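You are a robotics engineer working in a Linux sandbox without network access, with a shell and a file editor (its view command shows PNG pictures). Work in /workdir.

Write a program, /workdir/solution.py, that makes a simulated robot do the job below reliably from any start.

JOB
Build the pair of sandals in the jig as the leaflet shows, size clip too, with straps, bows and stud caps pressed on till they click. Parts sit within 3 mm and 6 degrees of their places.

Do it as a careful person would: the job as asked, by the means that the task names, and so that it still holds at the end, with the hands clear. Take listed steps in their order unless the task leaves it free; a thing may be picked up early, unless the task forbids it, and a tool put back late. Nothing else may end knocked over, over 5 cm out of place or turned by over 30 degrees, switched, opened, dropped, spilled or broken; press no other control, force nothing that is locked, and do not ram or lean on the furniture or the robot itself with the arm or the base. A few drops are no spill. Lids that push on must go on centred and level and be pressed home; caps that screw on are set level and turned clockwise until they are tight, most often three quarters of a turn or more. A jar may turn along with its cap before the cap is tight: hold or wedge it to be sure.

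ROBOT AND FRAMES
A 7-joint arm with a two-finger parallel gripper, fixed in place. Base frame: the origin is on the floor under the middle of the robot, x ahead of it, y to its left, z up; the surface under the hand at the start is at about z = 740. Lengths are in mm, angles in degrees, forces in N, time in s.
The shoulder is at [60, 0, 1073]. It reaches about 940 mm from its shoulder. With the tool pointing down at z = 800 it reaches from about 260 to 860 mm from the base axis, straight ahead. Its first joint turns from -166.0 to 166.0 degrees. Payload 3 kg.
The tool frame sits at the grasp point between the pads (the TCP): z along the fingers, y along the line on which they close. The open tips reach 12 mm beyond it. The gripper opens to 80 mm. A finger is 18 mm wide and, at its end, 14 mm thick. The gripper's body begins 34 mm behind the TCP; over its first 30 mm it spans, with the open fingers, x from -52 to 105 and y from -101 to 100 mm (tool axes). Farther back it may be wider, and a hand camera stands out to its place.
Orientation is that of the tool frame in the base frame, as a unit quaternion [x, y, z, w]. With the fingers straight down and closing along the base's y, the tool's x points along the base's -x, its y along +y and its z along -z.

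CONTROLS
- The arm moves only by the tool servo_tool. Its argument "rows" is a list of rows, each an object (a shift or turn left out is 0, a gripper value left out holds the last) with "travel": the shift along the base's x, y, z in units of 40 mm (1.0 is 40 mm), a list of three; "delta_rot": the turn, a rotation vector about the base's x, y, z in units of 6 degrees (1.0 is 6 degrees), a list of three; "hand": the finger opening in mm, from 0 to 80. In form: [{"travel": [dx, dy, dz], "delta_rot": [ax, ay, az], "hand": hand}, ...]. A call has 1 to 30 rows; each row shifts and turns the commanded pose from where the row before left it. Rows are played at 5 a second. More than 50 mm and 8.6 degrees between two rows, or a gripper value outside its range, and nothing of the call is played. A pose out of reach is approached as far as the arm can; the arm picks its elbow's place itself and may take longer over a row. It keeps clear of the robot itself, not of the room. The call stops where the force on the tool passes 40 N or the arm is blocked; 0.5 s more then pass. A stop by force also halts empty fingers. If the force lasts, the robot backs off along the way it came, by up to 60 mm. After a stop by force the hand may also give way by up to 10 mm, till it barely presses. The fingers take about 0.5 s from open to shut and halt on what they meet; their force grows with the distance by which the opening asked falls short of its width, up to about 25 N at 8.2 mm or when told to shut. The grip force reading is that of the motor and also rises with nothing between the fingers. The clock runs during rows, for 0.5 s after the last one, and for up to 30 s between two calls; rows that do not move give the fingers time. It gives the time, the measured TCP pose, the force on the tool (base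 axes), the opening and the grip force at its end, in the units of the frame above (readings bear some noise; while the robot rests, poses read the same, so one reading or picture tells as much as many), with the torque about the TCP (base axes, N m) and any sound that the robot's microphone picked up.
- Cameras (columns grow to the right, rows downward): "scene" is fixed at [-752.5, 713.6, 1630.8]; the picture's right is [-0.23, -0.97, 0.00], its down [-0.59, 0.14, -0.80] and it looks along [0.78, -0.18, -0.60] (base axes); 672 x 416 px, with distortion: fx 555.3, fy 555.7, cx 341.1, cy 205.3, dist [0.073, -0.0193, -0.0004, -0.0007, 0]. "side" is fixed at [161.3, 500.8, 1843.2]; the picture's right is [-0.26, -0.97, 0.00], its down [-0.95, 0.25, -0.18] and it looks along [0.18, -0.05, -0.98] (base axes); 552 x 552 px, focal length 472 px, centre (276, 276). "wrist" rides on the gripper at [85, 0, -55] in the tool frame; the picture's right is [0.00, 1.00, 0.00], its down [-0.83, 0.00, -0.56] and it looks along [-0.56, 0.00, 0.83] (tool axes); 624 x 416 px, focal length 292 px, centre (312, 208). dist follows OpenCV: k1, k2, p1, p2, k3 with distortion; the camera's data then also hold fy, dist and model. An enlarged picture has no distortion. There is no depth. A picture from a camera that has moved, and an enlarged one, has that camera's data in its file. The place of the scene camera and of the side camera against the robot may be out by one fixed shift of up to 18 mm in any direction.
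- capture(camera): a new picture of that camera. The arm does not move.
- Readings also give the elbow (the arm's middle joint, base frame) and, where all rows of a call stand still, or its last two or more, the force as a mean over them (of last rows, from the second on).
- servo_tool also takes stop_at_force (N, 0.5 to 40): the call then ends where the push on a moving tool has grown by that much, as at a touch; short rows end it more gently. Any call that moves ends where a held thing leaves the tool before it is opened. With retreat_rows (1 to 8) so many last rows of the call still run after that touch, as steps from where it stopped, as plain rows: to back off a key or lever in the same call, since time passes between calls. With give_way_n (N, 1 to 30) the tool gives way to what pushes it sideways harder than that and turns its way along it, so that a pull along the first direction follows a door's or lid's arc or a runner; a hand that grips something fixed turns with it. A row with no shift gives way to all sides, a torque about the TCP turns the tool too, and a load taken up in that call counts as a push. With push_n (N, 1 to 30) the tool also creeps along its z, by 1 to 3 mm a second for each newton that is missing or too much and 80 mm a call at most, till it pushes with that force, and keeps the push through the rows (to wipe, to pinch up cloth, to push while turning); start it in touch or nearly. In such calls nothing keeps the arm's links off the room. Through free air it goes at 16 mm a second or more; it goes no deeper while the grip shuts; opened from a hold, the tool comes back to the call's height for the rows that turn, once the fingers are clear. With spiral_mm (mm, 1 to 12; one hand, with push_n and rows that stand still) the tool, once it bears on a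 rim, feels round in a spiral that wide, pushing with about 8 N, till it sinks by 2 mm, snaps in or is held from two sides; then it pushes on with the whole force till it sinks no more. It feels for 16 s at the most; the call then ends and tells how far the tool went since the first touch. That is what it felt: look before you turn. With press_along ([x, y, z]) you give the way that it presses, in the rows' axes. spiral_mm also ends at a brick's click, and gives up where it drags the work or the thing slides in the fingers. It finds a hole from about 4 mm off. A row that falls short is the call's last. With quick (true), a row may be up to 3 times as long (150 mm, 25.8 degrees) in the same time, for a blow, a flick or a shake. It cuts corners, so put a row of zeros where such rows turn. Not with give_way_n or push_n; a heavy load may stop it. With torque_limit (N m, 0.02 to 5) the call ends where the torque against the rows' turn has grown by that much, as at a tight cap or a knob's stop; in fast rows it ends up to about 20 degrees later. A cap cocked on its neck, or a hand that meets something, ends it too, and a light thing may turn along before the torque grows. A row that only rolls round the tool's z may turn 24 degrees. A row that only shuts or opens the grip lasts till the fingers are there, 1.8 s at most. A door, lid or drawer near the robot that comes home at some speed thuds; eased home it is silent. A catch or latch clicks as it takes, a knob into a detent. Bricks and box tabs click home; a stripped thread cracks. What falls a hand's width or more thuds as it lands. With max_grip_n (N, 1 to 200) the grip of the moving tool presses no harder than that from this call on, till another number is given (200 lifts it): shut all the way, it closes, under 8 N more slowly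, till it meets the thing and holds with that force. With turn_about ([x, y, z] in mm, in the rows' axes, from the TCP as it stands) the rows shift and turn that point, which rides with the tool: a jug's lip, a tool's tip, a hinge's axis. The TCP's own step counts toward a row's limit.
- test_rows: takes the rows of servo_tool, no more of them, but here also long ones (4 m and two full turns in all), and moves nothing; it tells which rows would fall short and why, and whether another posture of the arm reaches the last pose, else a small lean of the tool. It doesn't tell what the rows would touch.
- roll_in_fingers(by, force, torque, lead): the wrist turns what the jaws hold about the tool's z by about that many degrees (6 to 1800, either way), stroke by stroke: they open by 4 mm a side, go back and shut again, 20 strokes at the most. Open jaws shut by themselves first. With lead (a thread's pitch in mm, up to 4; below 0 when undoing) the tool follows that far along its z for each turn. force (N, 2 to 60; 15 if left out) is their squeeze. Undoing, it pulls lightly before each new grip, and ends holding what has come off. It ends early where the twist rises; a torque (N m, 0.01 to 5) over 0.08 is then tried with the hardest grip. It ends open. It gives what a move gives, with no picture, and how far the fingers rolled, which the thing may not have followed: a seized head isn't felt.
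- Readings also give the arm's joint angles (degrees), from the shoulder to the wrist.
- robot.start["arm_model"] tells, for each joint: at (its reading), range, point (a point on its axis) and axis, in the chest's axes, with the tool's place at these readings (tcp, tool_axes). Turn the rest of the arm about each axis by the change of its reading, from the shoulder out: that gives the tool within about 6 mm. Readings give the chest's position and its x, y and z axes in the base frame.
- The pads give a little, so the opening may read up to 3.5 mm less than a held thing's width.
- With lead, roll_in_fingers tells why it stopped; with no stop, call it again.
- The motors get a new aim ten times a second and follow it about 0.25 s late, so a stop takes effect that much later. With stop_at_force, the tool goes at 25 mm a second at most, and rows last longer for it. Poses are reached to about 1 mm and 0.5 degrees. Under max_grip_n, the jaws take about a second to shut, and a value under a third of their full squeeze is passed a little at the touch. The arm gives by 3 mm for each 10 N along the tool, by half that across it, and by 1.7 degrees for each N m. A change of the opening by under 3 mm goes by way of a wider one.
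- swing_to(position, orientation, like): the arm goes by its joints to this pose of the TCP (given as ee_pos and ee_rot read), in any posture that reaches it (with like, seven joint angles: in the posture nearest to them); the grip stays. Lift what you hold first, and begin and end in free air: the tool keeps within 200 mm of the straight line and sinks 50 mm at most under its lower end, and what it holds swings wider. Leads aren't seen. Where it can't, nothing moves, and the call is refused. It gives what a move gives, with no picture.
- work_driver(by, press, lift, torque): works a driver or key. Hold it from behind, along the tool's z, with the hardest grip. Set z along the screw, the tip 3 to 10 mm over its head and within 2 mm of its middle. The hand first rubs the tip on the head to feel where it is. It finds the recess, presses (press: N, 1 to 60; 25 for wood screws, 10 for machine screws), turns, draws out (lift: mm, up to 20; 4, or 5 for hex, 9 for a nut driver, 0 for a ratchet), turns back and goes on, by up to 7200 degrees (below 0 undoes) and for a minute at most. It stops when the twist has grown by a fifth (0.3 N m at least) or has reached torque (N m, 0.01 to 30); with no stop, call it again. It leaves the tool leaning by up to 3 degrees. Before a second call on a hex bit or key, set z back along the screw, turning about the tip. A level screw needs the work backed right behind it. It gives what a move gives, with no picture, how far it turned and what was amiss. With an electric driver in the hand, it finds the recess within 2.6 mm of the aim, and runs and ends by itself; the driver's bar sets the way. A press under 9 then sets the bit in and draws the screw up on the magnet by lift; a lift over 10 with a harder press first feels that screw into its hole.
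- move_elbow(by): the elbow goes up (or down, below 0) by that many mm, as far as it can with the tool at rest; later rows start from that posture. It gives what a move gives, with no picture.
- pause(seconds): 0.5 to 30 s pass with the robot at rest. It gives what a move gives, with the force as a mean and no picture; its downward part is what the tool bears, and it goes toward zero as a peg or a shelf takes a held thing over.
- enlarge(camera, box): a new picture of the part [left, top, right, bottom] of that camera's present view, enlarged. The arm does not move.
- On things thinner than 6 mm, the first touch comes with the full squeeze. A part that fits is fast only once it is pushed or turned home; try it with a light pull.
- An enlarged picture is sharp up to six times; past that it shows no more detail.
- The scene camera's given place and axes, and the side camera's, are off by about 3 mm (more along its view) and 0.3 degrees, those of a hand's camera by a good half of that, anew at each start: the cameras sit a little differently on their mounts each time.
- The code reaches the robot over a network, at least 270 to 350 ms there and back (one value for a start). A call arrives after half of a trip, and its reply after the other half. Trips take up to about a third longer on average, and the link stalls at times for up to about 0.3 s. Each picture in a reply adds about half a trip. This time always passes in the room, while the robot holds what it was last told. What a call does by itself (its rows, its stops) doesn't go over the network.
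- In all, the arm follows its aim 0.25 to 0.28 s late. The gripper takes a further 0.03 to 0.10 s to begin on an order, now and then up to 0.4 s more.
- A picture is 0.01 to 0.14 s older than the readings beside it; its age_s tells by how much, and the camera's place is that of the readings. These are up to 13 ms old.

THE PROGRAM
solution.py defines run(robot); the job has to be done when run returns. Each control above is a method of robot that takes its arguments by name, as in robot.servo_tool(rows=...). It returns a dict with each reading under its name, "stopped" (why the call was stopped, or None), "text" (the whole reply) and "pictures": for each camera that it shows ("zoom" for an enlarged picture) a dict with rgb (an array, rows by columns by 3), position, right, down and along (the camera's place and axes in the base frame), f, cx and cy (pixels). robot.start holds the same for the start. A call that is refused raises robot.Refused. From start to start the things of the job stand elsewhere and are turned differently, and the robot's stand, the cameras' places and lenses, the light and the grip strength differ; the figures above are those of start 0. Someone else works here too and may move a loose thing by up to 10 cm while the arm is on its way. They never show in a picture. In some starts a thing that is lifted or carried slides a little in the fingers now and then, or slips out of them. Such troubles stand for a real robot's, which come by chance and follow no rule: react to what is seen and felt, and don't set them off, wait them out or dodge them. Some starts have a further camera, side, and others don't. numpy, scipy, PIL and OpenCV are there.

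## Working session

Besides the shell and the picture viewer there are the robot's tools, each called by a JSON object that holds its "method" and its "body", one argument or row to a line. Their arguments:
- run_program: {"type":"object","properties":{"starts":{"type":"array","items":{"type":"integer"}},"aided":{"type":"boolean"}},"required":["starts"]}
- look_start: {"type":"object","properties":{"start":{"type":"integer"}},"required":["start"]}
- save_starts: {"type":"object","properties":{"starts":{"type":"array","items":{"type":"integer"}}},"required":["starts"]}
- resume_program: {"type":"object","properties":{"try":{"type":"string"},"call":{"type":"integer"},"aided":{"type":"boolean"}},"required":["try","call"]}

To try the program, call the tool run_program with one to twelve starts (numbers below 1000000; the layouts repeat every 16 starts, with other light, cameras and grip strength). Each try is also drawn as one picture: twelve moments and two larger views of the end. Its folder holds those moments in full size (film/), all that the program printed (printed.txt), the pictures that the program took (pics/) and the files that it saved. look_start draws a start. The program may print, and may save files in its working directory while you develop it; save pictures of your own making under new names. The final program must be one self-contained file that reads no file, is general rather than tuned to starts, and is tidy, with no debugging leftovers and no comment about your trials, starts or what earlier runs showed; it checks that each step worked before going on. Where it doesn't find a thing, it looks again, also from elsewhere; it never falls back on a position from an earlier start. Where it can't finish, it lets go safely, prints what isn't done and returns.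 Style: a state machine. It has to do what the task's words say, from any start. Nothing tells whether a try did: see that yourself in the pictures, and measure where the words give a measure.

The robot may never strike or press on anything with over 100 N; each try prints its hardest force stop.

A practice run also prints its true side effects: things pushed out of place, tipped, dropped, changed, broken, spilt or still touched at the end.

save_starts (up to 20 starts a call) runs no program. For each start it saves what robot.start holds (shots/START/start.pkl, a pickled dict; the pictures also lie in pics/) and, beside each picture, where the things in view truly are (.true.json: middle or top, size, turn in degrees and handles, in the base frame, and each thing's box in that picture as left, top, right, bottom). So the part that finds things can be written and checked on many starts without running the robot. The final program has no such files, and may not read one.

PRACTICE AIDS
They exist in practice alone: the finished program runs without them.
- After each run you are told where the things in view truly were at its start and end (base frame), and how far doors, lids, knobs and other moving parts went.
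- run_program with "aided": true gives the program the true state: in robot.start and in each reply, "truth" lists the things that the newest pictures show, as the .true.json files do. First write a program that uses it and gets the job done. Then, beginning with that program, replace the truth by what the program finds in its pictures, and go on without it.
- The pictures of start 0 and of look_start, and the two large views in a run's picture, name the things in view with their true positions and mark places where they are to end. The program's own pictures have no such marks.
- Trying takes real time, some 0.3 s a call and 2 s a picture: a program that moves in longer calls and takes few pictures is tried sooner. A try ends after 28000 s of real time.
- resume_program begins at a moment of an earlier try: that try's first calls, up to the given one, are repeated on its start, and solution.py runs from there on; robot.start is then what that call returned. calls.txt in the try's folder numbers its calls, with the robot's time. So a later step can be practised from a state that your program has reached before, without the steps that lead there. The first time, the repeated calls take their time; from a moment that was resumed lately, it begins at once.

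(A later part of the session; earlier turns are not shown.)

View /workdir/pics/m_side0.png

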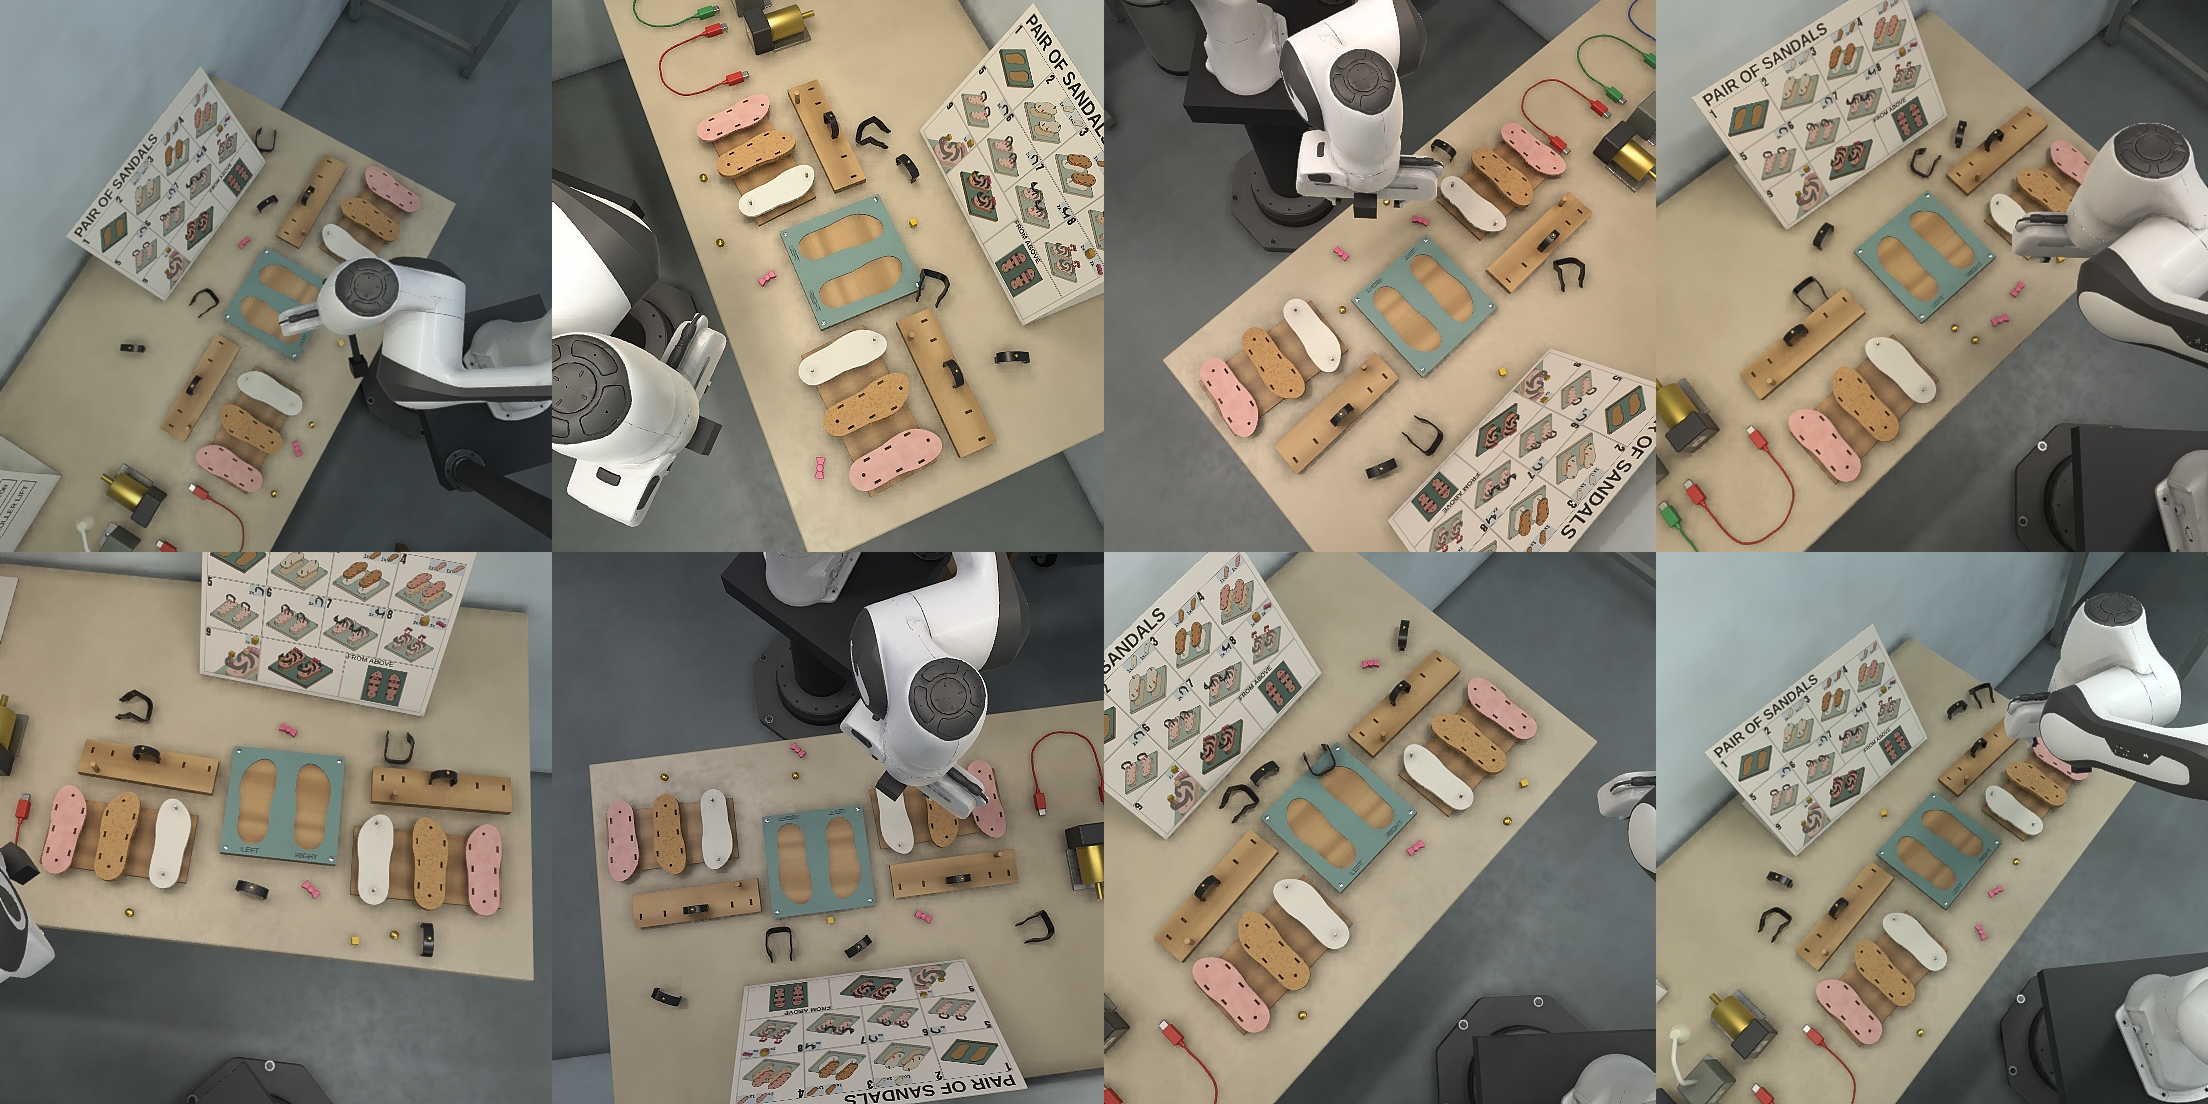

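View /workdir/pics/m_side1.png

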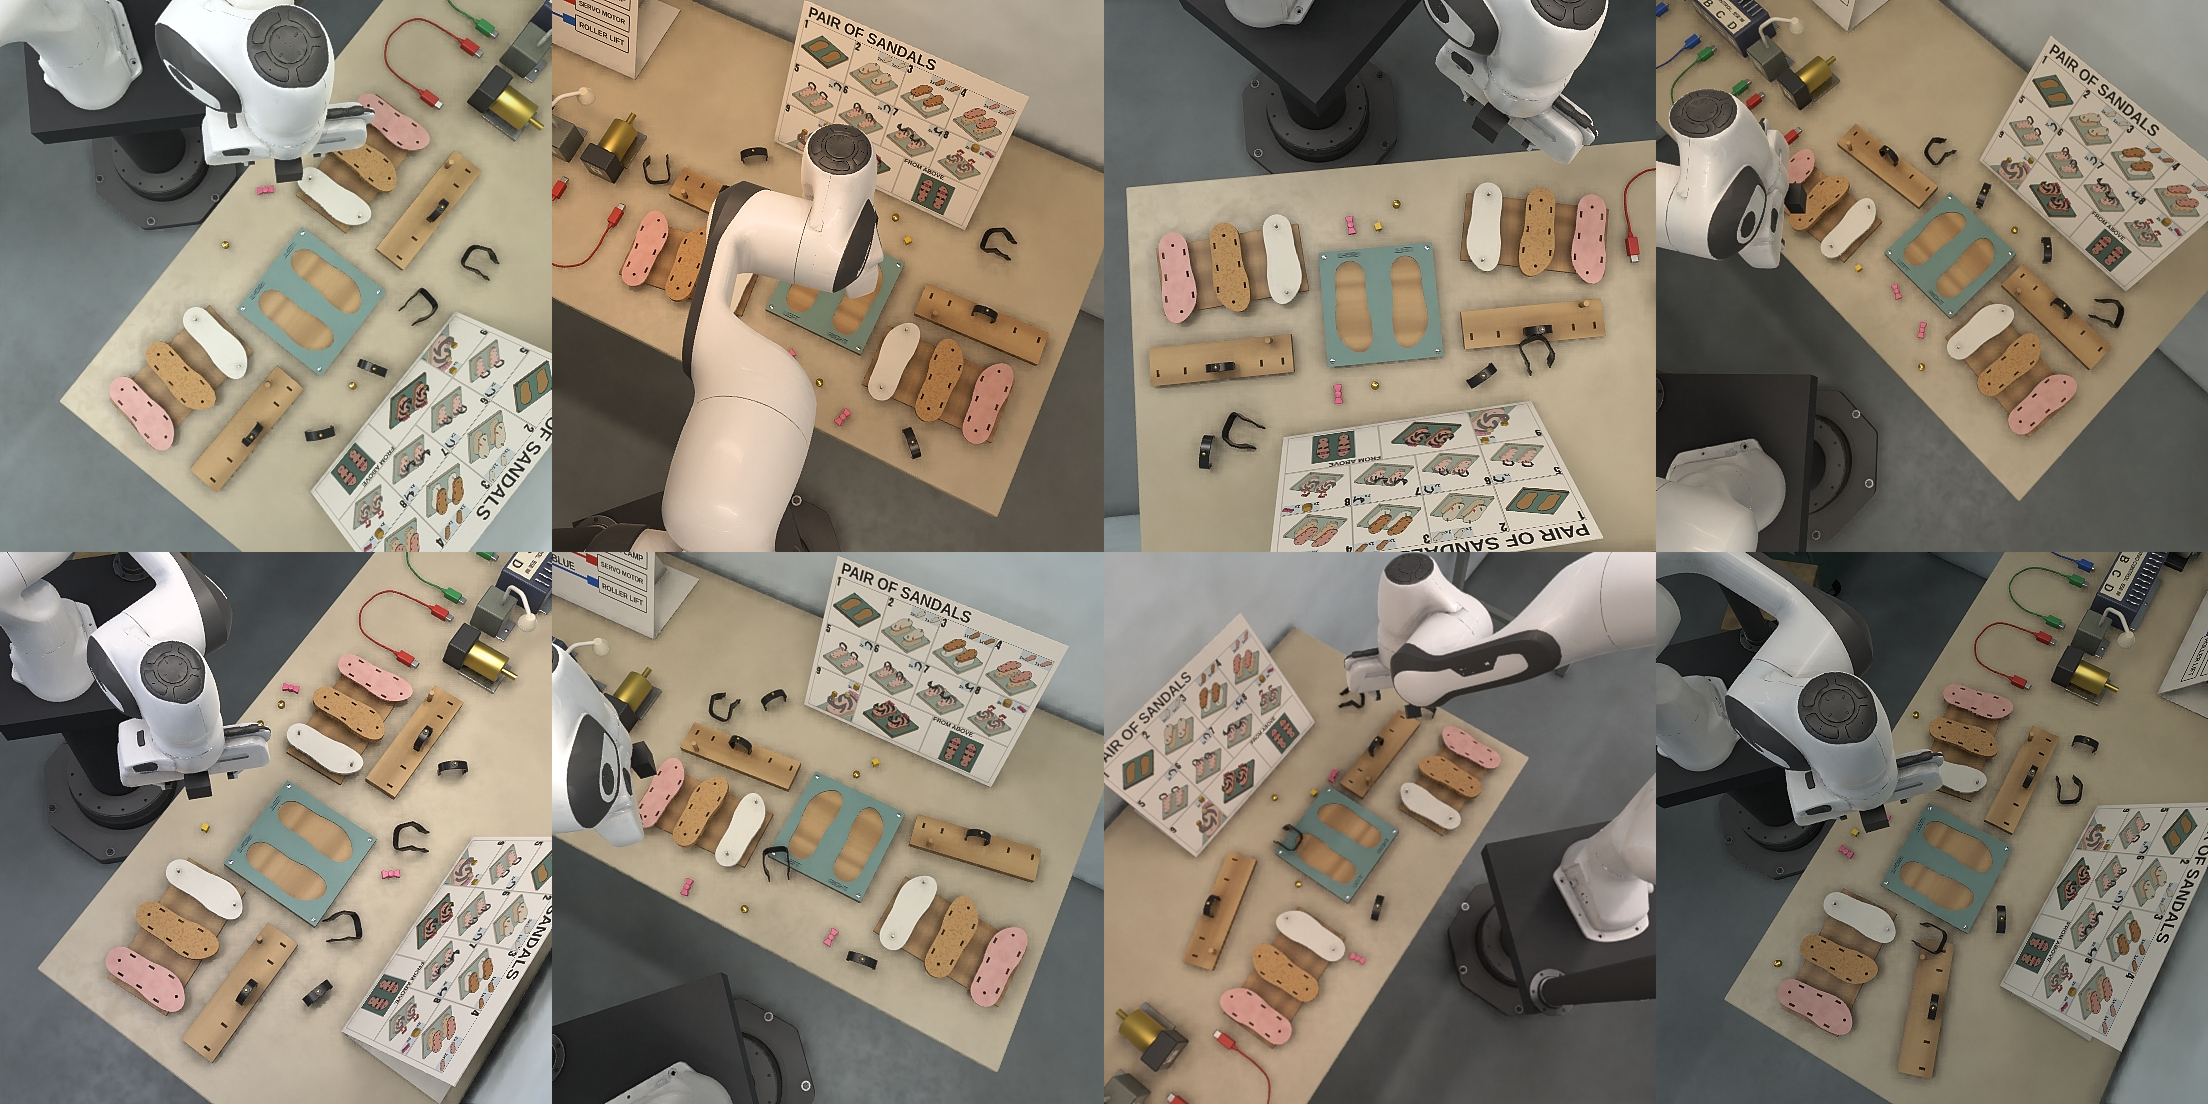

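```bash
cd /workdir; cat > t1.py <<'E'
import json, numpy as np, pickle
for i in range(16):
    T={}
    for c in ['side','scene','wrist']:
        for t in json.load(open(f'shots/{i}/pics/000_{c}.true.json'))['things']:
            T[(t['name'],tuple(t.get('centre',t.get('top'))))]=t
    s=pickle.load(open(f'shots/{i}/start.pkl','rb'))
    print('start',i,len(T),s['chest position'],s['joint angles'])
    for k in sorted(T):
        t=T[k]
        if i<2 or t['name'] in('heel strap','toe strap') or t['tilt']>0:
            print('  ',{a:b for a,b in t.items() if a!='box'})
E
python3 t1.py
cat > solution.py <<'E'
import numpy as np, cv2, pickle
from scipy.spatial.transform import Rotation as Rot
def run(robot):
    print(robot.start.get('truth'))
    print([a for a in dir(robot) if not a.startswith('_')])
    # leaflet in start 3 side picture
    for i,b in enumerate([[30,0,300,240],[50,30,170,150],[150,0,290,110],[80,90,200,235],[170,50,295,190]]):
        r=robot.enlarge(camera='side',box=b)
        print(r['text'])
E
```

```text
start 0 16 [0.2, -0.1, 1073.2] [66.5, -19.2, 1.3, 145.8, 0.5, 53.4, 67.4]
   {'name': 'cork midsole', 'centre': [43.0, 601.0, 766.0], 'size': [58.0, 155.0, 12.0], 'yaw': -44.0, 'tilt': 0, 'foot_top_z': [760.0, 772.0]}
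   {'name': 'cork midsole', 'centre': [434.0, 208.0, 766.0], 'size': [58.0, 155.0, 12.0], 'yaw': -51.0, 'tilt': 0, 'foot_top_z': [760.0, 772.0]}
   {'name': 'gold stud cap', 'centre': [-103.0, 587.0, 746.0], 'size': [14.0, 14.0, 12.0], 'yaw': -131.0, 'tilt': 0, 'foot_top_z': [740.0, 751.0]}
   {'name': 'heel strap', 'centre': [341.0, 639.0, 748.0], 'size': [48.0, 44.0, 51.0], 'yaw': 24.0, 'tilt': 49, 'foot_top_z': [714.0, 781.0]}
   {'name': 'heel strap', 'centre': [703.0, 394.0, 748.0], 'size': [48.0, 44.0, 51.0], 'yaw': -115.0, 'tilt': 49, 'foot_top_z': [714.0, 781.0]}
   {'name': 'instep strap', 'centre': [165.0, 698.0, 774.0], 'size': [45.0, 14.0, 56.0], 'yaw': -45.0, 'tilt': 0, 'foot_top_z': [746.0, 802.0]}
   {'name': 'instep strap', 'centre': [525.0, 337.0, 774.0], 'size': [45.0, 14.0, 56.0], 'yaw': -45.0, 'tilt': 0, 'foot_top_z': [746.0, 802.0]}
   {'name': 'pink bow', 'centre': [-26.0, 514.0, 745.0], 'size': [32.0, 15.0, 11.0], 'yaw': -176.0, 'tilt': 0, 'foot_top_z': [740.0, 751.0]}
   {'name': 'pink bow', 'centre': [460.0, 513.0, 745.0], 'size': [32.0, 15.0, 11.0], 'yaw': -60.0, 'tilt': 0, 'foot_top_z': [740.0, 751.0]}
   {'name': 'pink footbed', 'centre': [-23.0, 664.0, 762.0], 'size': [58.0, 155.0, 5.0], 'yaw': -44.0, 'tilt': 0, 'foot_top_z': [760.0, 765.0]}
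   {'name': 'pink footbed', 'centre': [490.0, 138.0, 762.0], 'size': [58.0, 155.0, 5.0], 'yaw': -51.0, 'tilt': 0, 'foot_top_z': [760.0, 765.0]}
   {'name': 'rubber outsole', 'centre': [107.0, 539.0, 772.0], 'size': [58.0, 155.0, 24.0], 'yaw': -44.0, 'tilt': 0, 'foot_top_z': [760.0, 784.0]}
   {'name': 'rubber outsole', 'centre': [377.0, 278.0, 772.0], 'size': [58.0, 155.0, 24.0], 'yaw': -51.0, 'tilt': 0, 'foot_top_z': [760.0, 784.0]}
   {'name': 'size clip', 'centre': [171.0, 356.0, 747.0], 'size': [12.0, 11.0, 14.0], 'yaw': 12.0, 'tilt': 0, 'foot_top_z': [740.0, 754.0]}
   {'name': 'toe strap', 'centre': [281.0, 817.0, 762.0], 'size': [53.0, 16.0, 44.0], 'yaw': -109.0, 'tilt': 0, 'foot_top_z': [740.0, 784.0]}
   {'name': 'toe strap', 'centre': [533.0, 435.0, 762.0], 'size': [53.0, 16.0, 44.0], 'yaw': -71.0, 'tilt': 0, 'foot_top_z': [740.0, 784.0]}
start 1 16 [0.1, 0.0, 1073.0] [1.5, -14.1, -14.2, 136.2, -4.1, 57.5, -10.1]
   {'name': 'cork midsole', 'centre': [339.0, 379.0, 766.0], 'size': [58.0, 155.0, 12.0], 'yaw': -39.0, 'tilt': 0, 'foot_top_z': [760.0, 772.0]}
   {'name': 'cork midsole', 'centre': [698.0, 27.0, 766.0], 'size': [58.0, 155.0, 12.0], 'yaw': -41.0, 'tilt': 0, 'foot_top_z': [760.0, 772.0]}
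   {'name': 'gold stud cap', 'centre': [262.0, 305.0, 746.0], 'size': [14.0, 14.0, 12.0], 'yaw': -100.0, 'tilt': 0, 'foot_top_z': [740.0, 751.0]}
   {'name': 'heel strap', 'centre': [527.0, 507.0, 748.0], 'size': [48.0, 44.0, 51.0], 'yaw': -78.0, 'tilt': 49, 'foot_top_z': [714.0, 781.0]}
   {'name': 'heel strap', 'centre': [728.0, 258.0, 750.0], 'size': [48.0, 44.0, 51.0], 'yaw': -172.0, 'tilt': 51, 'foot_top_z': [713.0, 786.0]}
   {'name': 'instep strap', 'centre': [448.0, 486.0, 774.0], 'size': [45.0, 14.0, 56.0], 'yaw': -45.0, 'tilt': 0, 'foot_top_z': [746.0, 802.0]}
   {'name': 'instep strap', 'centre': [808.0, 125.0, 774.0], 'size': [45.0, 14.0, 56.0], 'yaw': -45.0, 'tilt': 0, 'foot_top_z': [746.0, 802.0]}
   {'name': 'pink bow', 'centre': [455.0, 168.0, 745.0], 'size': [32.0, 15.0, 11.0], 'yaw': -120.0, 'tilt': 0, 'foot_top_z': [740.0, 751.0]}
   {'name': 'pink bow', 'centre': [663.0, -90.0, 745.0], 'size': [32.0, 15.0, 11.0], 'yaw': 107.0, 'tilt': 0, 'foot_top_z': [740.0, 751.0]}
   {'name': 'pink footbed', 'centre': [269.0, 435.0, 762.0], 'size': [58.0, 155.0, 5.0], 'yaw': -39.0, 'tilt': 0, 'foot_top_z': [760.0, 765.0]}
   {'name': 'pink footbed', 'centre': [766.0, -33.0, 762.0], 'size': [58.0, 155.0, 5.0], 'yaw': -41.0, 'tilt': 0, 'foot_top_z': [760.0, 765.0]}
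   {'name': 'rubber outsole', 'centre': [409.0, 323.0, 772.0], 'size': [58.0, 155.0, 24.0], 'yaw': -39.0, 'tilt': 0, 'foot_top_z': [760.0, 784.0]}
   {'name': 'rubber outsole', 'centre': [630.0, 85.0, 772.0], 'size': [58.0, 155.0, 24.0], 'yaw': -41.0, 'tilt': 0, 'foot_top_z': [760.0, 784.0]}
   {'name': 'size clip', 'centre': [658.0, 365.0, 747.0], 'size': [12.0, 11.0, 14.0], 'yaw': -45.0, 'tilt': 0, 'foot_top_z': [740.0, 754.0]}
   {'name': 'toe strap', 'centre': [611.0, 460.0, 762.0], 'size': [53.0, 16.0, 44.0], 'yaw': 146.0, 'tilt': 0, 'foot_top_z': [740.0, 784.0]}
   {'name': 'toe strap', 'centre': [893.0, 190.0, 762.0], 'size': [53.0, 16.0, 44.0], 'yaw': 23.0, 'tilt': 0, 'foot_top_z': [740.0, 784.0]}
start 2 16 [-0.1, 0.1, 1072.9] [34.5, 0.2, 0.1, 132.8, 0.0, 47.1, 34.5]
   {'name': 'heel strap', 'centre': [509.0, 671.0, 748.0], 'size': [48.0, 44.0, 51.0], 'yaw': -74.0, 'tilt': 49, 'foot_top_z': [714.0, 781.0]}
   {'name': 'heel strap', 'centre': [818.0, 398.0, 748.0], 'size': [48.0, 44.0, 51.0], 'yaw': 146.0, 'tilt': 49, 'foot_top_z': [714.0, 781.0]}
   {'name': 'toe strap', 'centre': [257.0, 428.0, 762.0], 'size': [53.0, 16.0, 44.0], 'yaw': 58.0, 'tilt': 0, 'foot_top_z': [740.0, 784.0]}
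   {'name': 'toe strap', 'centre': [875.0, 328.0, 762.0], 'size': [53.0, 16.0, 44.0], 'yaw': -66.0, 'tilt': 0, 'foot_top_z': [740.0, 784.0]}
start 3 16 [0.1, -0.1, 1073.1] [40.1, -16.0, 0.3, 147.8, 0.1, 48.2, 40.3]
   {'name': 'heel strap', 'centre': [383.0, 713.0, 748.0], 'size': [48.0, 44.0, 51.0], 'yaw': 134.0, 'tilt': 49, 'foot_top_z': [714.0, 781.0]}
   {'name': 'heel strap', 'centre': [679.0, 507.0, 748.0], 'size': [48.0, 44.0, 51.0], 'yaw': -117.0, 'tilt': 49, 'foot_top_z': [714.0, 781.0]}
   {'name': 'toe strap', 'centre': [499.0, 699.0, 762.0], 'size': [53.0, 16.0, 44.0], 'yaw': 155.0, 'tilt': 0, 'foot_top_z': [740.0, 784.0]}
   {'name': 'toe strap', 'centre': [744.0, 438.0, 762.0], 'size': [53.0, 16.0, 44.0], 'yaw': -10.0, 'tilt': 0, 'foot_top_z': [740.0, 784.0]}
start 4 16 [-0.0, 0.0, 1072.9] [78.8, -2.7, 8.0, 124.1, 0.4, 58.6, 86.6]
   {'name': 'heel strap', 'centre': [375.0, 814.0, 748.0], 'size': [48.0, 44.0, 51.0], 'yaw': 44.0, 'tilt': 49, 'foot_top_z': [714.0, 781.0]}
   {'name': 'heel strap', 'centre': [701.0, 461.0, 748.0], 'size': [48.0, 44.0, 51.0], 'yaw': -44.0, 'tilt': 49, 'foot_top_z': [714.0, 781.0]}
   {'name': 'toe strap', 'centre': [337.0, 415.0, 762.0], 'size': [53.0, 16.0, 44.0], 'yaw': -56.0, 'tilt': 0, 'foot_top_z': [740.0, 784.0]}
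   {'name': 'toe strap', 'centre': [504.0, 179.0, 762.0], 'size': [53.0, 16.0, 44.0], 'yaw': -133.0, 'tilt': 0, 'foot_top_z': [740.0, 784.0]}
start 5 16 [0.0, -0.0, 1073.0] [55.8, -3.8, 0.1, 123.7, 0.0, 60.1, 55.9]
   {'name': 'heel strap', 'centre': [358.0, 799.0, 748.0], 'size': [48.0, 44.0, 51.0], 'yaw': -116.0, 'tilt': 49, 'foot_top_z': [714.0, 781.0]}
   {'name': 'heel strap', 'centre': [679.0, 437.0, 748.0], 'size': [48.0, 44.0, 51.0], 'yaw': -46.0, 'tilt': 49, 'foot_top_z': [714.0, 781.0]}
   {'name': 'toe strap', 'centre': [591.0, 554.0, 762.0], 'size': [53.0, 16.0, 44.0], 'yaw': 163.0, 'tilt': 0, 'foot_top_z': [740.0, 784.0]}
   {'name': 'toe strap', 'centre': [879.0, 329.0, 762.0], 'size': [53.0, 16.0, 44.0], 'yaw': -72.0, 'tilt': 0, 'foot_top_z': [740.0, 784.0]}
start 6 16 [0.0, -0.1, 1072.9] [-1.1, -20.0, -1.3, 151.6, -0.6, 48.4, -1.9]
   {'name': 'heel strap', 'centre': [572.0, 608.0, 748.0], 'size': [48.0, 44.0, 51.0], 'yaw': 40.0, 'tilt': 49, 'foot_top_z': [714.0, 781.0]}
   {'name': 'heel strap', 'centre': [648.0, 465.0, 755.0], 'size': [48.0, 44.0, 51.0], 'yaw': -65.0, 'tilt': 32, 'foot_top_z': [722.0, 789.0]}
   {'name': 'toe strap', 'centre': [623.0, 560.0, 762.0], 'size': [53.0, 16.0, 44.0], 'yaw': 127.0, 'tilt': 0, 'foot_top_z': [740.0, 784.0]}
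   {'name': 'toe strap', 'centre': [897.0, 300.0, 762.0], 'size': [53.0, 16.0, 44.0], 'yaw': -10.0, 'tilt': 0, 'foot_top_z': [740.0, 784.0]}
start 7 16 [0.1, -0.2, 1073.0] [22.0, -8.7, 0.1, 133.3, 0.0, 55.4, 22.1]
   {'name': 'heel strap', 'centre': [303.0, 750.0, 748.0], 'size': [48.0, 44.0, 51.0], 'yaw': 49.0, 'tilt': 49, 'foot_top_z': [714.0, 781.0]}
   {'name': 'heel strap', 'centre': [836.0, 247.0, 748.0], 'size': [48.0, 44.0, 51.0], 'yaw': 114.0, 'tilt': 49, 'foot_top_z': [714.0, 781.0]}
   {'name': 'toe strap', 'centre': [396.0, 739.0, 762.0], 'size': [53.0, 16.0, 44.0], 'yaw': 63.0, 'tilt': 0, 'foot_top_z': [740.0, 784.0]}
   {'name': 'toe strap', 'centre': [793.0, 315.0, 762.0], 'size': [53.0, 16.0, 44.0], 'yaw': 122.0, 'tilt': 0, 'foot_top_z': [740.0, 784.0]}
start 8 16 [-0.3, -0.1, 1073.1] [47.6, -16.4, 0.4, 140.2, 0.1, 56.2, 47.9]
   {'name': 'heel strap', 'centre': [513.0, 681.0, 748.0], 'size': [48.0, 44.0, 51.0], 'yaw': -39.0, 'tilt': 49, 'foot_top_z': [714.0, 781.0]}
   {'name': 'heel strap', 'centre': [579.0, 555.0, 748.0], 'size': [48.0, 44.0, 51.0], 'yaw': -145.0, 'tilt': 49, 'foot_top_z': [714.0, 781.0]}
   {'name': 'toe strap', 'centre': [678.0, 454.0, 762.0], 'size': [53.0, 16.0, 44.0], 'yaw': 62.0, 'tilt': 0, 'foot_top_z': [740.0, 784.0]}
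   {'name': 'toe strap', 'centre': [781.0, 346.0, 762.0], 'size': [53.0, 16.0, 44.0], 'yaw': -85.0, 'tilt': 0, 'foot_top_z': [740.0, 784.0]}
start 9 16 [0.1, 0.0, 1073.0] [55.5, -4.6, 0.2, 121.9, 0.0, 62.8, 55.7]
   {'name': 'heel strap', 'centre': [117.0, 812.0, 748.0], 'size': [48.0, 44.0, 51.0], 'yaw': -14.0, 'tilt': 49, 'foot_top_z': [714.0, 781.0]}
   {'name': 'heel strap', 'centre': [690.0, 443.0, 748.0], 'size': [48.0, 44.0, 51.0], 'yaw': -132.0, 'tilt': 49, 'foot_top_z': [714.0, 781.0]}
   {'name': 'toe strap', 'centre': [303.0, 770.0, 762.0], 'size': [53.0, 16.0, 44.0], 'yaw': 169.0, 'tilt': 0, 'foot_top_z': [740.0, 784.0]}
   {'name': 'toe strap', 'centre': [397.0, 150.0, 762.0], 'size': [53.0, 16.0, 44.0], 'yaw': -91.0, 'tilt': 0, 'foot_top_z': [740.0, 784.0]}
start 10 16 [-0.2, 0.1, 1072.9] [82.5, -3.2, 2.2, 124.9, 0.2, 58.2, 84.5]
   {'name': 'heel strap', 'centre': [269.0, 794.0, 756.0], 'size': [48.0, 44.0, 51.0], 'yaw': -30.0, 'tilt': 31, 'foot_top_z': [723.0, 789.0]}
   {'name': 'heel strap', 'centre': [677.0, 497.0, 748.0], 'size': [48.0, 44.0, 51.0], 'yaw': 16.0, 'tilt': 49, 'foot_top_z': [714.0, 781.0]}
   {'name': 'toe strap', 'centre': [353.0, 744.0, 762.0], 'size': [53.0, 16.0, 44.0], 'yaw': 165.0, 'tilt': 0, 'foot_top_z': [740.0, 784.0]}
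   {'name': 'toe strap', 'centre': [737.0, 475.0, 762.0], 'size': [53.0, 16.0, 44.0], 'yaw': -146.0, 'tilt': 0, 'foot_top_z': [740.0, 784.0]}
start 11 16 [-0.1, 0.2, 1072.9] [76.6, -12.1, 0.6, 141.3, 0.1, 50.8, 77.0]
   {'name': 'heel strap', 'centre': [418.0, 704.0, 748.0], 'size': [48.0, 44.0, 51.0], 'yaw': -52.0, 'tilt': 49, 'foot_top_z': [714.0, 781.0]}
   {'name': 'heel strap', 'centre': [754.0, 342.0, 748.0], 'size': [48.0, 44.0, 51.0], 'yaw': 66.0, 'tilt': 49, 'foot_top_z': [714.0, 781.0]}
   {'name': 'toe strap', 'centre': [510.0, 595.0, 762.0], 'size': [53.0, 16.0, 44.0], 'yaw': -113.0, 'tilt': 0, 'foot_top_z': [740.0, 784.0]}
   {'name': 'toe strap', 'centre': [636.0, 472.0, 762.0], 'size': [53.0, 16.0, 44.0], 'yaw': 90.0, 'tilt': 0, 'foot_top_z': [740.0, 784.0]}
start 12 16 [-0.0, 0.2, 1072.9] [31.3, -10.7, 0.0, 133.4, 0.0, 57.3, 31.2]
   {'name': 'heel strap', 'centre': [521.0, 597.0, 748.0], 'size': [48.0, 44.0, 51.0], 'yaw': -15.0, 'tilt': 49, 'foot_top_z': [714.0, 781.0]}
   {'name': 'heel strap', 'centre': [657.0, 442.0, 748.0], 'size': [48.0, 44.0, 51.0], 'yaw': 179.0, 'tilt': 49, 'foot_top_z': [714.0, 781.0]}
   {'name': 'toe strap', 'centre': [402.0, 699.0, 762.0], 'size': [53.0, 16.0, 44.0], 'yaw': 83.0, 'tilt': 0, 'foot_top_z': [740.0, 784.0]}
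   {'name': 'toe strap', 'centre': [760.0, 379.0, 762.0], 'size': [53.0, 16.0, 44.0], 'yaw': 118.0, 'tilt': 0, 'foot_top_z': [740.0, 784.0]}
start 13 16 [0.1, 0.2, 1073.0] [78.8, -12.8, 0.3, 137.3, 0.1, 55.6, 79.1]
   {'name': 'heel strap', 'centre': [303.0, 737.0, 748.0], 'size': [48.0, 44.0, 51.0], 'yaw': -44.0, 'tilt': 49, 'foot_top_z': [714.0, 781.0]}
   {'name': 'heel strap', 'centre': [313.0, 372.0, 755.0], 'size': [48.0, 44.0, 51.0], 'yaw': 169.0, 'tilt': 32, 'foot_top_z': [722.0, 789.0]}
   {'name': 'toe strap', 'centre': [404.0, 714.0, 762.0], 'size': [53.0, 16.0, 44.0], 'yaw': 11.0, 'tilt': 0, 'foot_top_z': [740.0, 784.0]}
   {'name': 'toe strap', 'centre': [406.0, 157.0, 762.0], 'size': [53.0, 16.0, 44.0], 'yaw': 143.0, 'tilt': 0, 'foot_top_z': [740.0, 784.0]}
start 14 16 [0.1, -0.1, 1073.0] [44.3, 1.2, 0.6, 131.4, 0.0, 47.4, 44.9]
   {'name': 'heel strap', 'centre': [251.0, 642.0, 755.0], 'size': [48.0, 44.0, 51.0], 'yaw': -40.0, 'tilt': 32, 'foot_top_z': [722.0, 789.0]}
   {'name': 'heel strap', 'centre': [585.0, 444.0, 748.0], 'size': [48.0, 44.0, 51.0], 'yaw': -14.0, 'tilt': 49, 'foot_top_z': [714.0, 781.0]}
   {'name': 'toe strap', 'centre': [64.0, 479.0, 762.0], 'size': [53.0, 16.0, 44.0], 'yaw': -26.0, 'tilt': 0, 'foot_top_z': [740.0, 784.0]}
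   {'name': 'toe strap', 'centre': [516.0, 275.0, 762.0], 'size': [53.0, 16.0, 44.0], 'yaw': -123.0, 'tilt': 0, 'foot_top_z': [740.0, 784.0]}
start 15 16 [0.1, 0.1, 1072.9] [42.7, -10.6, 0.0, 131.8, 0.0, 58.8, 42.7]
   {'name': 'heel strap', 'centre': [384.0, 721.0, 748.0], 'size': [48.0, 44.0, 51.0], 'yaw': 78.0, 'tilt': 49, 'foot_top_z': [714.0, 781.0]}
   {'name': 'heel strap', 'centre': [600.0, 358.0, 756.0], 'size': [48.0, 44.0, 51.0], 'yaw': 139.0, 'tilt': 31, 'foot_top_z': [723.0, 789.0]}
   {'name': 'toe strap', 'centre': [304.0, 788.0, 762.0], 'size': [53.0, 16.0, 44.0], 'yaw': -127.0, 'tilt': 0, 'foot_top_z': [740.0, 784.0]}
   {'name': 'toe strap', 'centre': [605.0, 500.0, 762.0], 'size': [53.0, 16.0, 44.0], 'yaw': 161.0, 'tilt': 0, 'foot_top_z': [740.0, 784.0]}
```

{"method": "run_program", "body": {
  "starts": [3],
  "aided": true
}}

```text
start 3: the program ran to its end; ended at 3 s after 5 calls; force stops 0; side effects: none; picture: runs/002_start3/film.png
truly, at the start (base frame, mm): rubber outsole middle [538.0, 320.0, 772.0], turned -44.0 degrees; cork midsole middle [182.0, 594.0, 766.0], turned -43.0 degrees; pink footbed middle [668.0, 195.0, 762.0], turned -44.0 degrees; rubber outsole middle [248.0, 534.0, 772.0], turned -43.0 degrees; cork midsole middle [603.0, 258.0, 766.0], turned -44.0 degrees; pink footbed middle [116.0, 655.0, 762.0], turned -43.0 degrees; size clip middle [476.0, 238.0, 747.0], turned 115.0 degrees; heel strap middle [383.0, 713.0, 748.0], turned 134.0 degrees; instep strap middle [298.0, 726.0, 774.0], turned -46.0 degrees; toe strap middle [499.0, 699.0, 762.0], turned 155.0 degrees; pink bow middle [411.0, 322.0, 745.0], turned -37.0 degrees; gold stud cap middle [309.0, 402.0, 746.0], turned -149.0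 degrees; heel strap middle [679.0, 507.0, 748.0], turned -117.0 degrees; instep strap middle [721.0, 370.0, 774.0], turned -44.0 degrees; toe strap middle [744.0, 438.0, 762.0], turned -10.0 degrees; pink bow middle [349.0, 356.0, 745.0], turned 113.0 degrees
truly, at the end (base frame, mm): rubber outsole middle [538.0, 320.0, 772.0], turned -44.0 degrees; cork midsole middle [182.0, 594.0, 766.0], turned -43.0 degrees; pink footbed middle [668.0, 195.0, 762.0], turned -44.0 degrees; rubber outsole middle [248.0, 534.0, 772.0], turned -43.0 degrees; cork midsole middle [603.0, 258.0, 766.0], turned -44.0 degrees; pink footbed middle [116.0, 655.0, 762.0], turned -43.0 degrees; size clip middle [476.0, 238.0, 747.0], turned 115.0 degrees; heel strap middle [383.0, 713.0, 748.0], turned 134.0 degrees; instep strap middle [298.0, 726.0, 774.0], turned -46.0 degrees; toe strap middle [499.0, 699.0, 762.0], turned 155.0 degrees; pink bow middle [411.0, 322.0, 745.0], turned -37.0 degrees; gold stud cap middle [309.0, 402.0, 746.0], turned -149.0 degrees; heel strap middle [679.0, 507.0, 748.0], turned -117.0 degrees; instep strap middle [721.0, 370.0, 774.0], turned -44.0 degrees; toe strap middle [744.0, 438.0, 762.0], turned -10.0 degrees; pink bow middle [349.0, 356.0, 745.0], turned 113.0 degrees
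r outsole', 'centre': [538.0, 320.0, 772.0], 'size': [58.0, 155.0, 24.0], 'yaw': -44.0, 'tilt': 0, 'foot_top_z': [760.0, 784.0]}, {'name': 'cork midsole', 'centre': [182.0, 594.0, 766.0], 'size': [58.0, 155.0, 12.0], 'yaw': -43.0, 'tilt': 0, 'foot_top_z': [760.0, 772.0]}, {'name': 'pink footbed', 'centre': [668.0, 195.0, 762.0], 'size': [58.0, 155.0, 5.0], 'yaw': -44.0, 'tilt': 0, 'foot_top_z': [760.0, 765.0]}, {'name': 'rubber outsole', 'centre': [248.0, 534.0, 772.0], 'size': [58.0, 155.0, 24.0], 'yaw': -43.0, 'tilt': 0, 'foot_top_z': [760.0, 784.0]}, {'name': 'cork midsole', 'centre': [603.0, 258.0, 766.0], 'size': [58.0, 155.0, 12.0], 'yaw': -44.0, 'tilt': 0, 'foot_top_z': [760.0, 772.0]}, {'name': 'pink footbed', 'centre': [116.0, 655.0, 762.0], 'size': [58.0, 155.0, 5.0], 'yaw': -43.0, 'tilt': 0, 'foot_top_z': [760.0, 765.0]}, {'name': 'size clip', 'centre': [476.0, 238.0, 747.0], 'size': [12.0, 11.0, 14.0], 'yaw': 115.0, 'tilt': 0, 'foot_top_z': [740.0, 754.0]}, {'name': 'heel strap', 'centre': [383.0, 713.0, 748.0], 'size': [48.0, 44.0, 51.0], 'yaw': 134.0, 'tilt': 49, 'foot_top_z': [714.0, 781.0]}, {'name': 'instep strap', 'centre': [298.0, 726.0, 774.0], 'size': [45.0, 14.0, 56.0], 'yaw': -46.0, 'tilt': 0, 'foot_top_z': [746.0, 802.0]}, {'name': 'toe strap', 'centre': [499.0, 699.0, 762.0], 'size': [53.0, 16.0, 44.0], 'yaw': 155.0, 'tilt': 0, 'foot_top_z': [740.0, 784.0]}, {'name': 'pink bow', 'centre': [411.0, 322.0, 745.0], 'size': [32.0, 15.0, 11.0], 'yaw': -37.0, 'tilt': 0, 'foot_top_z': [740.0, 751.0]}, {'name': 'gold stud cap', 'centre': [309.0, 402.0, 746.0], 'size': [14.0, 14.0, 12.0], 'yaw': -149.0, 'tilt': 0, 'foot_top_z': [740.0, 751.0]}, {'name': 'heel strap', 'centre': [679.0, 507.0, 748.0], 'size': [48.0, 44.0, 51.0], 'yaw': -117.0, 'tilt': 49, 'foot_top_z':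 [714.0, 781.0]}, {'name': 'instep strap', 'centre': [721.0, 370.0, 774.0], 'size': [45.0, 14.0, 56.0], 'yaw': -44.0, 'tilt': 0, 'foot_top_z': [746.0, 802.0]}, {'name': 'toe strap', 'centre': [744.0, 438.0, 762.0], 'size': [53.0, 16.0, 44.0], 'yaw': -10.0, 'tilt': 0, 'foot_top_z': [740.0, 784.0]}, {'name': 'pink bow', 'centre': [349.0, 356.0, 745.0], 'size': [32.0, 15.0, 11.0], 'yaw': 113.0, 'tilt': 0, 'foot_top_z': [740.0, 751.0]}]
['Refused', 'start']
2.04 times; it has an f, cx and cy of its own
4.60 times; it has an f, cx and cy of its own
3.94 times; it has an f, cx and cy of its own
3.81 times; it has an f, cx and cy of its own
3.94 times; it has an f, cx and cy of its own
```

```bash
cd /workdir; ls -R runs | head -50; cat runs/002_start3/calls.txt
```

```text
runs:
002_start3

runs/002_start3:
calls.txt
film
film.png
pics
printed.txt
solution.py

runs/002_start3/film:
00_0s.png
01_0s.png
02_0s.png
03_0s.png
04_0s.png
05_0s.png
06_3s.png
07_3s.png
08_3s.png
09_3s.png
10_3s.png
11_3s.png

runs/002_start3/pics:
000_scene.json
000_scene.png
000_side.json
000_side.png
000_wrist.json
000_wrist.png
001_zoom.json
001_zoom.png
002_zoom.json
002_zoom.png
003_zoom.json
003_zoom.png
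004_zoom.json
004_zoom.png
005_zoom.json
005_zoom.png
1 0.2 s enlarge
2 0.7 s enlarge
3 1.2 s enlarge
4 1.7 s enlarge
5 2.3 s enlarge
```

View /workdir/runs/002_start3/film.png

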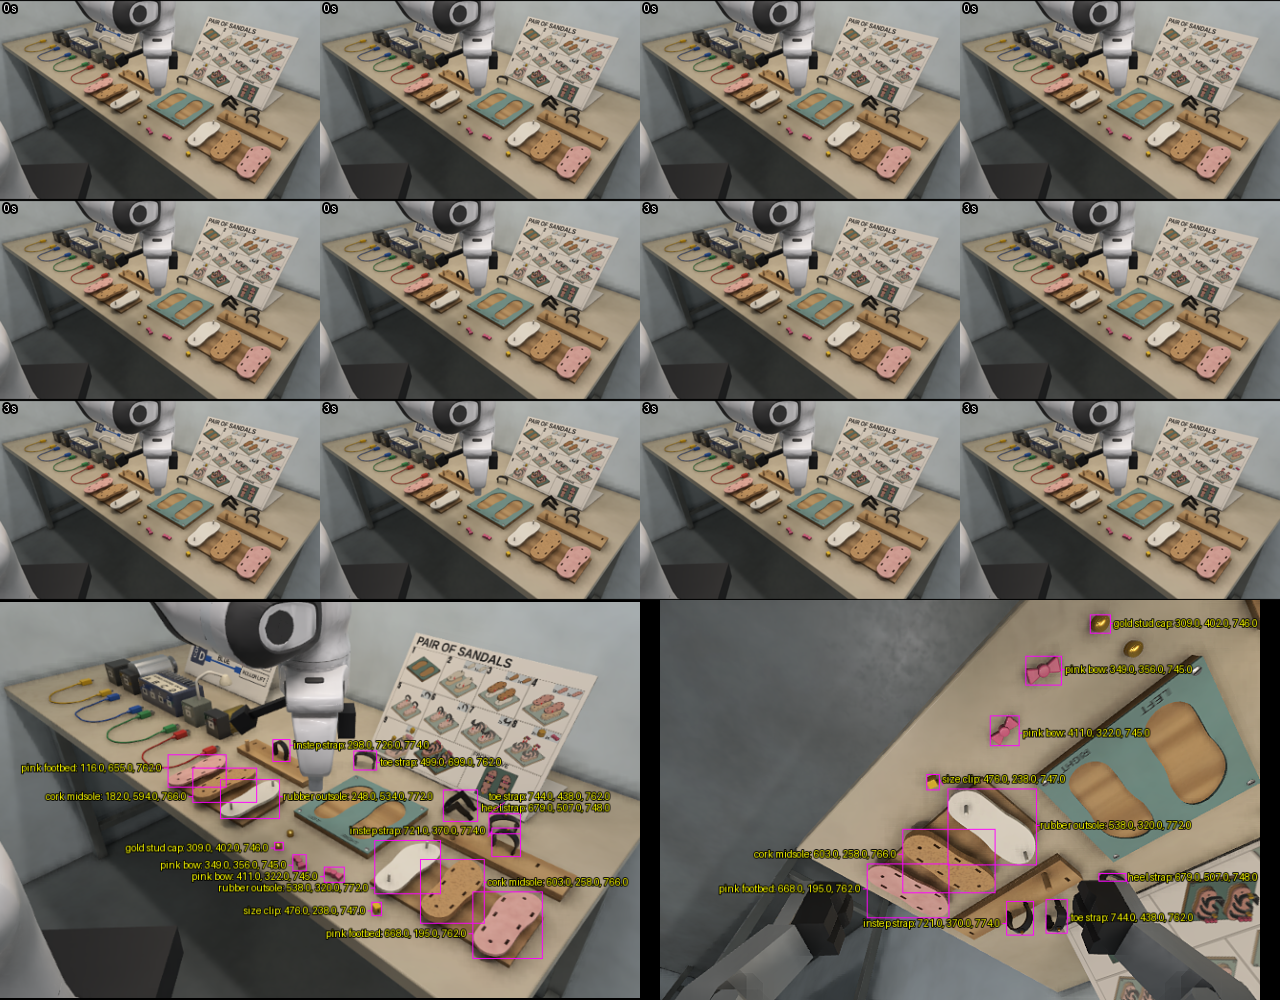

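```bash
cd /workdir; python3 -c "
import cv2,numpy as np
ims=[cv2.imread(f'runs/002_start3/pics/00{i}_zoom.png') for i in range(2,6)]
print([i.shape for i in ims])
ims=[cv2.resize(i,(900,900),interpolation=cv2.INTER_CUBIC) for i in ims]
cv2.imwrite('pics/a.png',np.vstack([np.hstack(ims[:2]),np.hstack(ims[2:])]))
"; cat runs/002_start3/pics/002_zoom.json; cat runs/002_start3/pics/000_side.json
```

```text
[(552, 552, 3), (552, 552, 3), (552, 552, 3), (552, 552, 3)]
{"position": [91.7, 476.6, 1735.0], "right": [0.0369, -0.9993, 0.0], "down": [-0.9425, -0.0348, -0.3324], "along": [0.3322, 0.0123, -0.9431], "f": 2490.1, "cx": 1039.6, "cy": 1131.6, "age_s": 0.036}{"position": [91.7, 476.6, 1735.0], "right": [0.0369, -0.9993, 0.0], "down": [-0.9425, -0.0348, -0.3324], "along": [0.3322, 0.0123, -0.9431], "f": 541.3, "cx": 276.0, "cy": 276.0, "age_s": 0.049}
```

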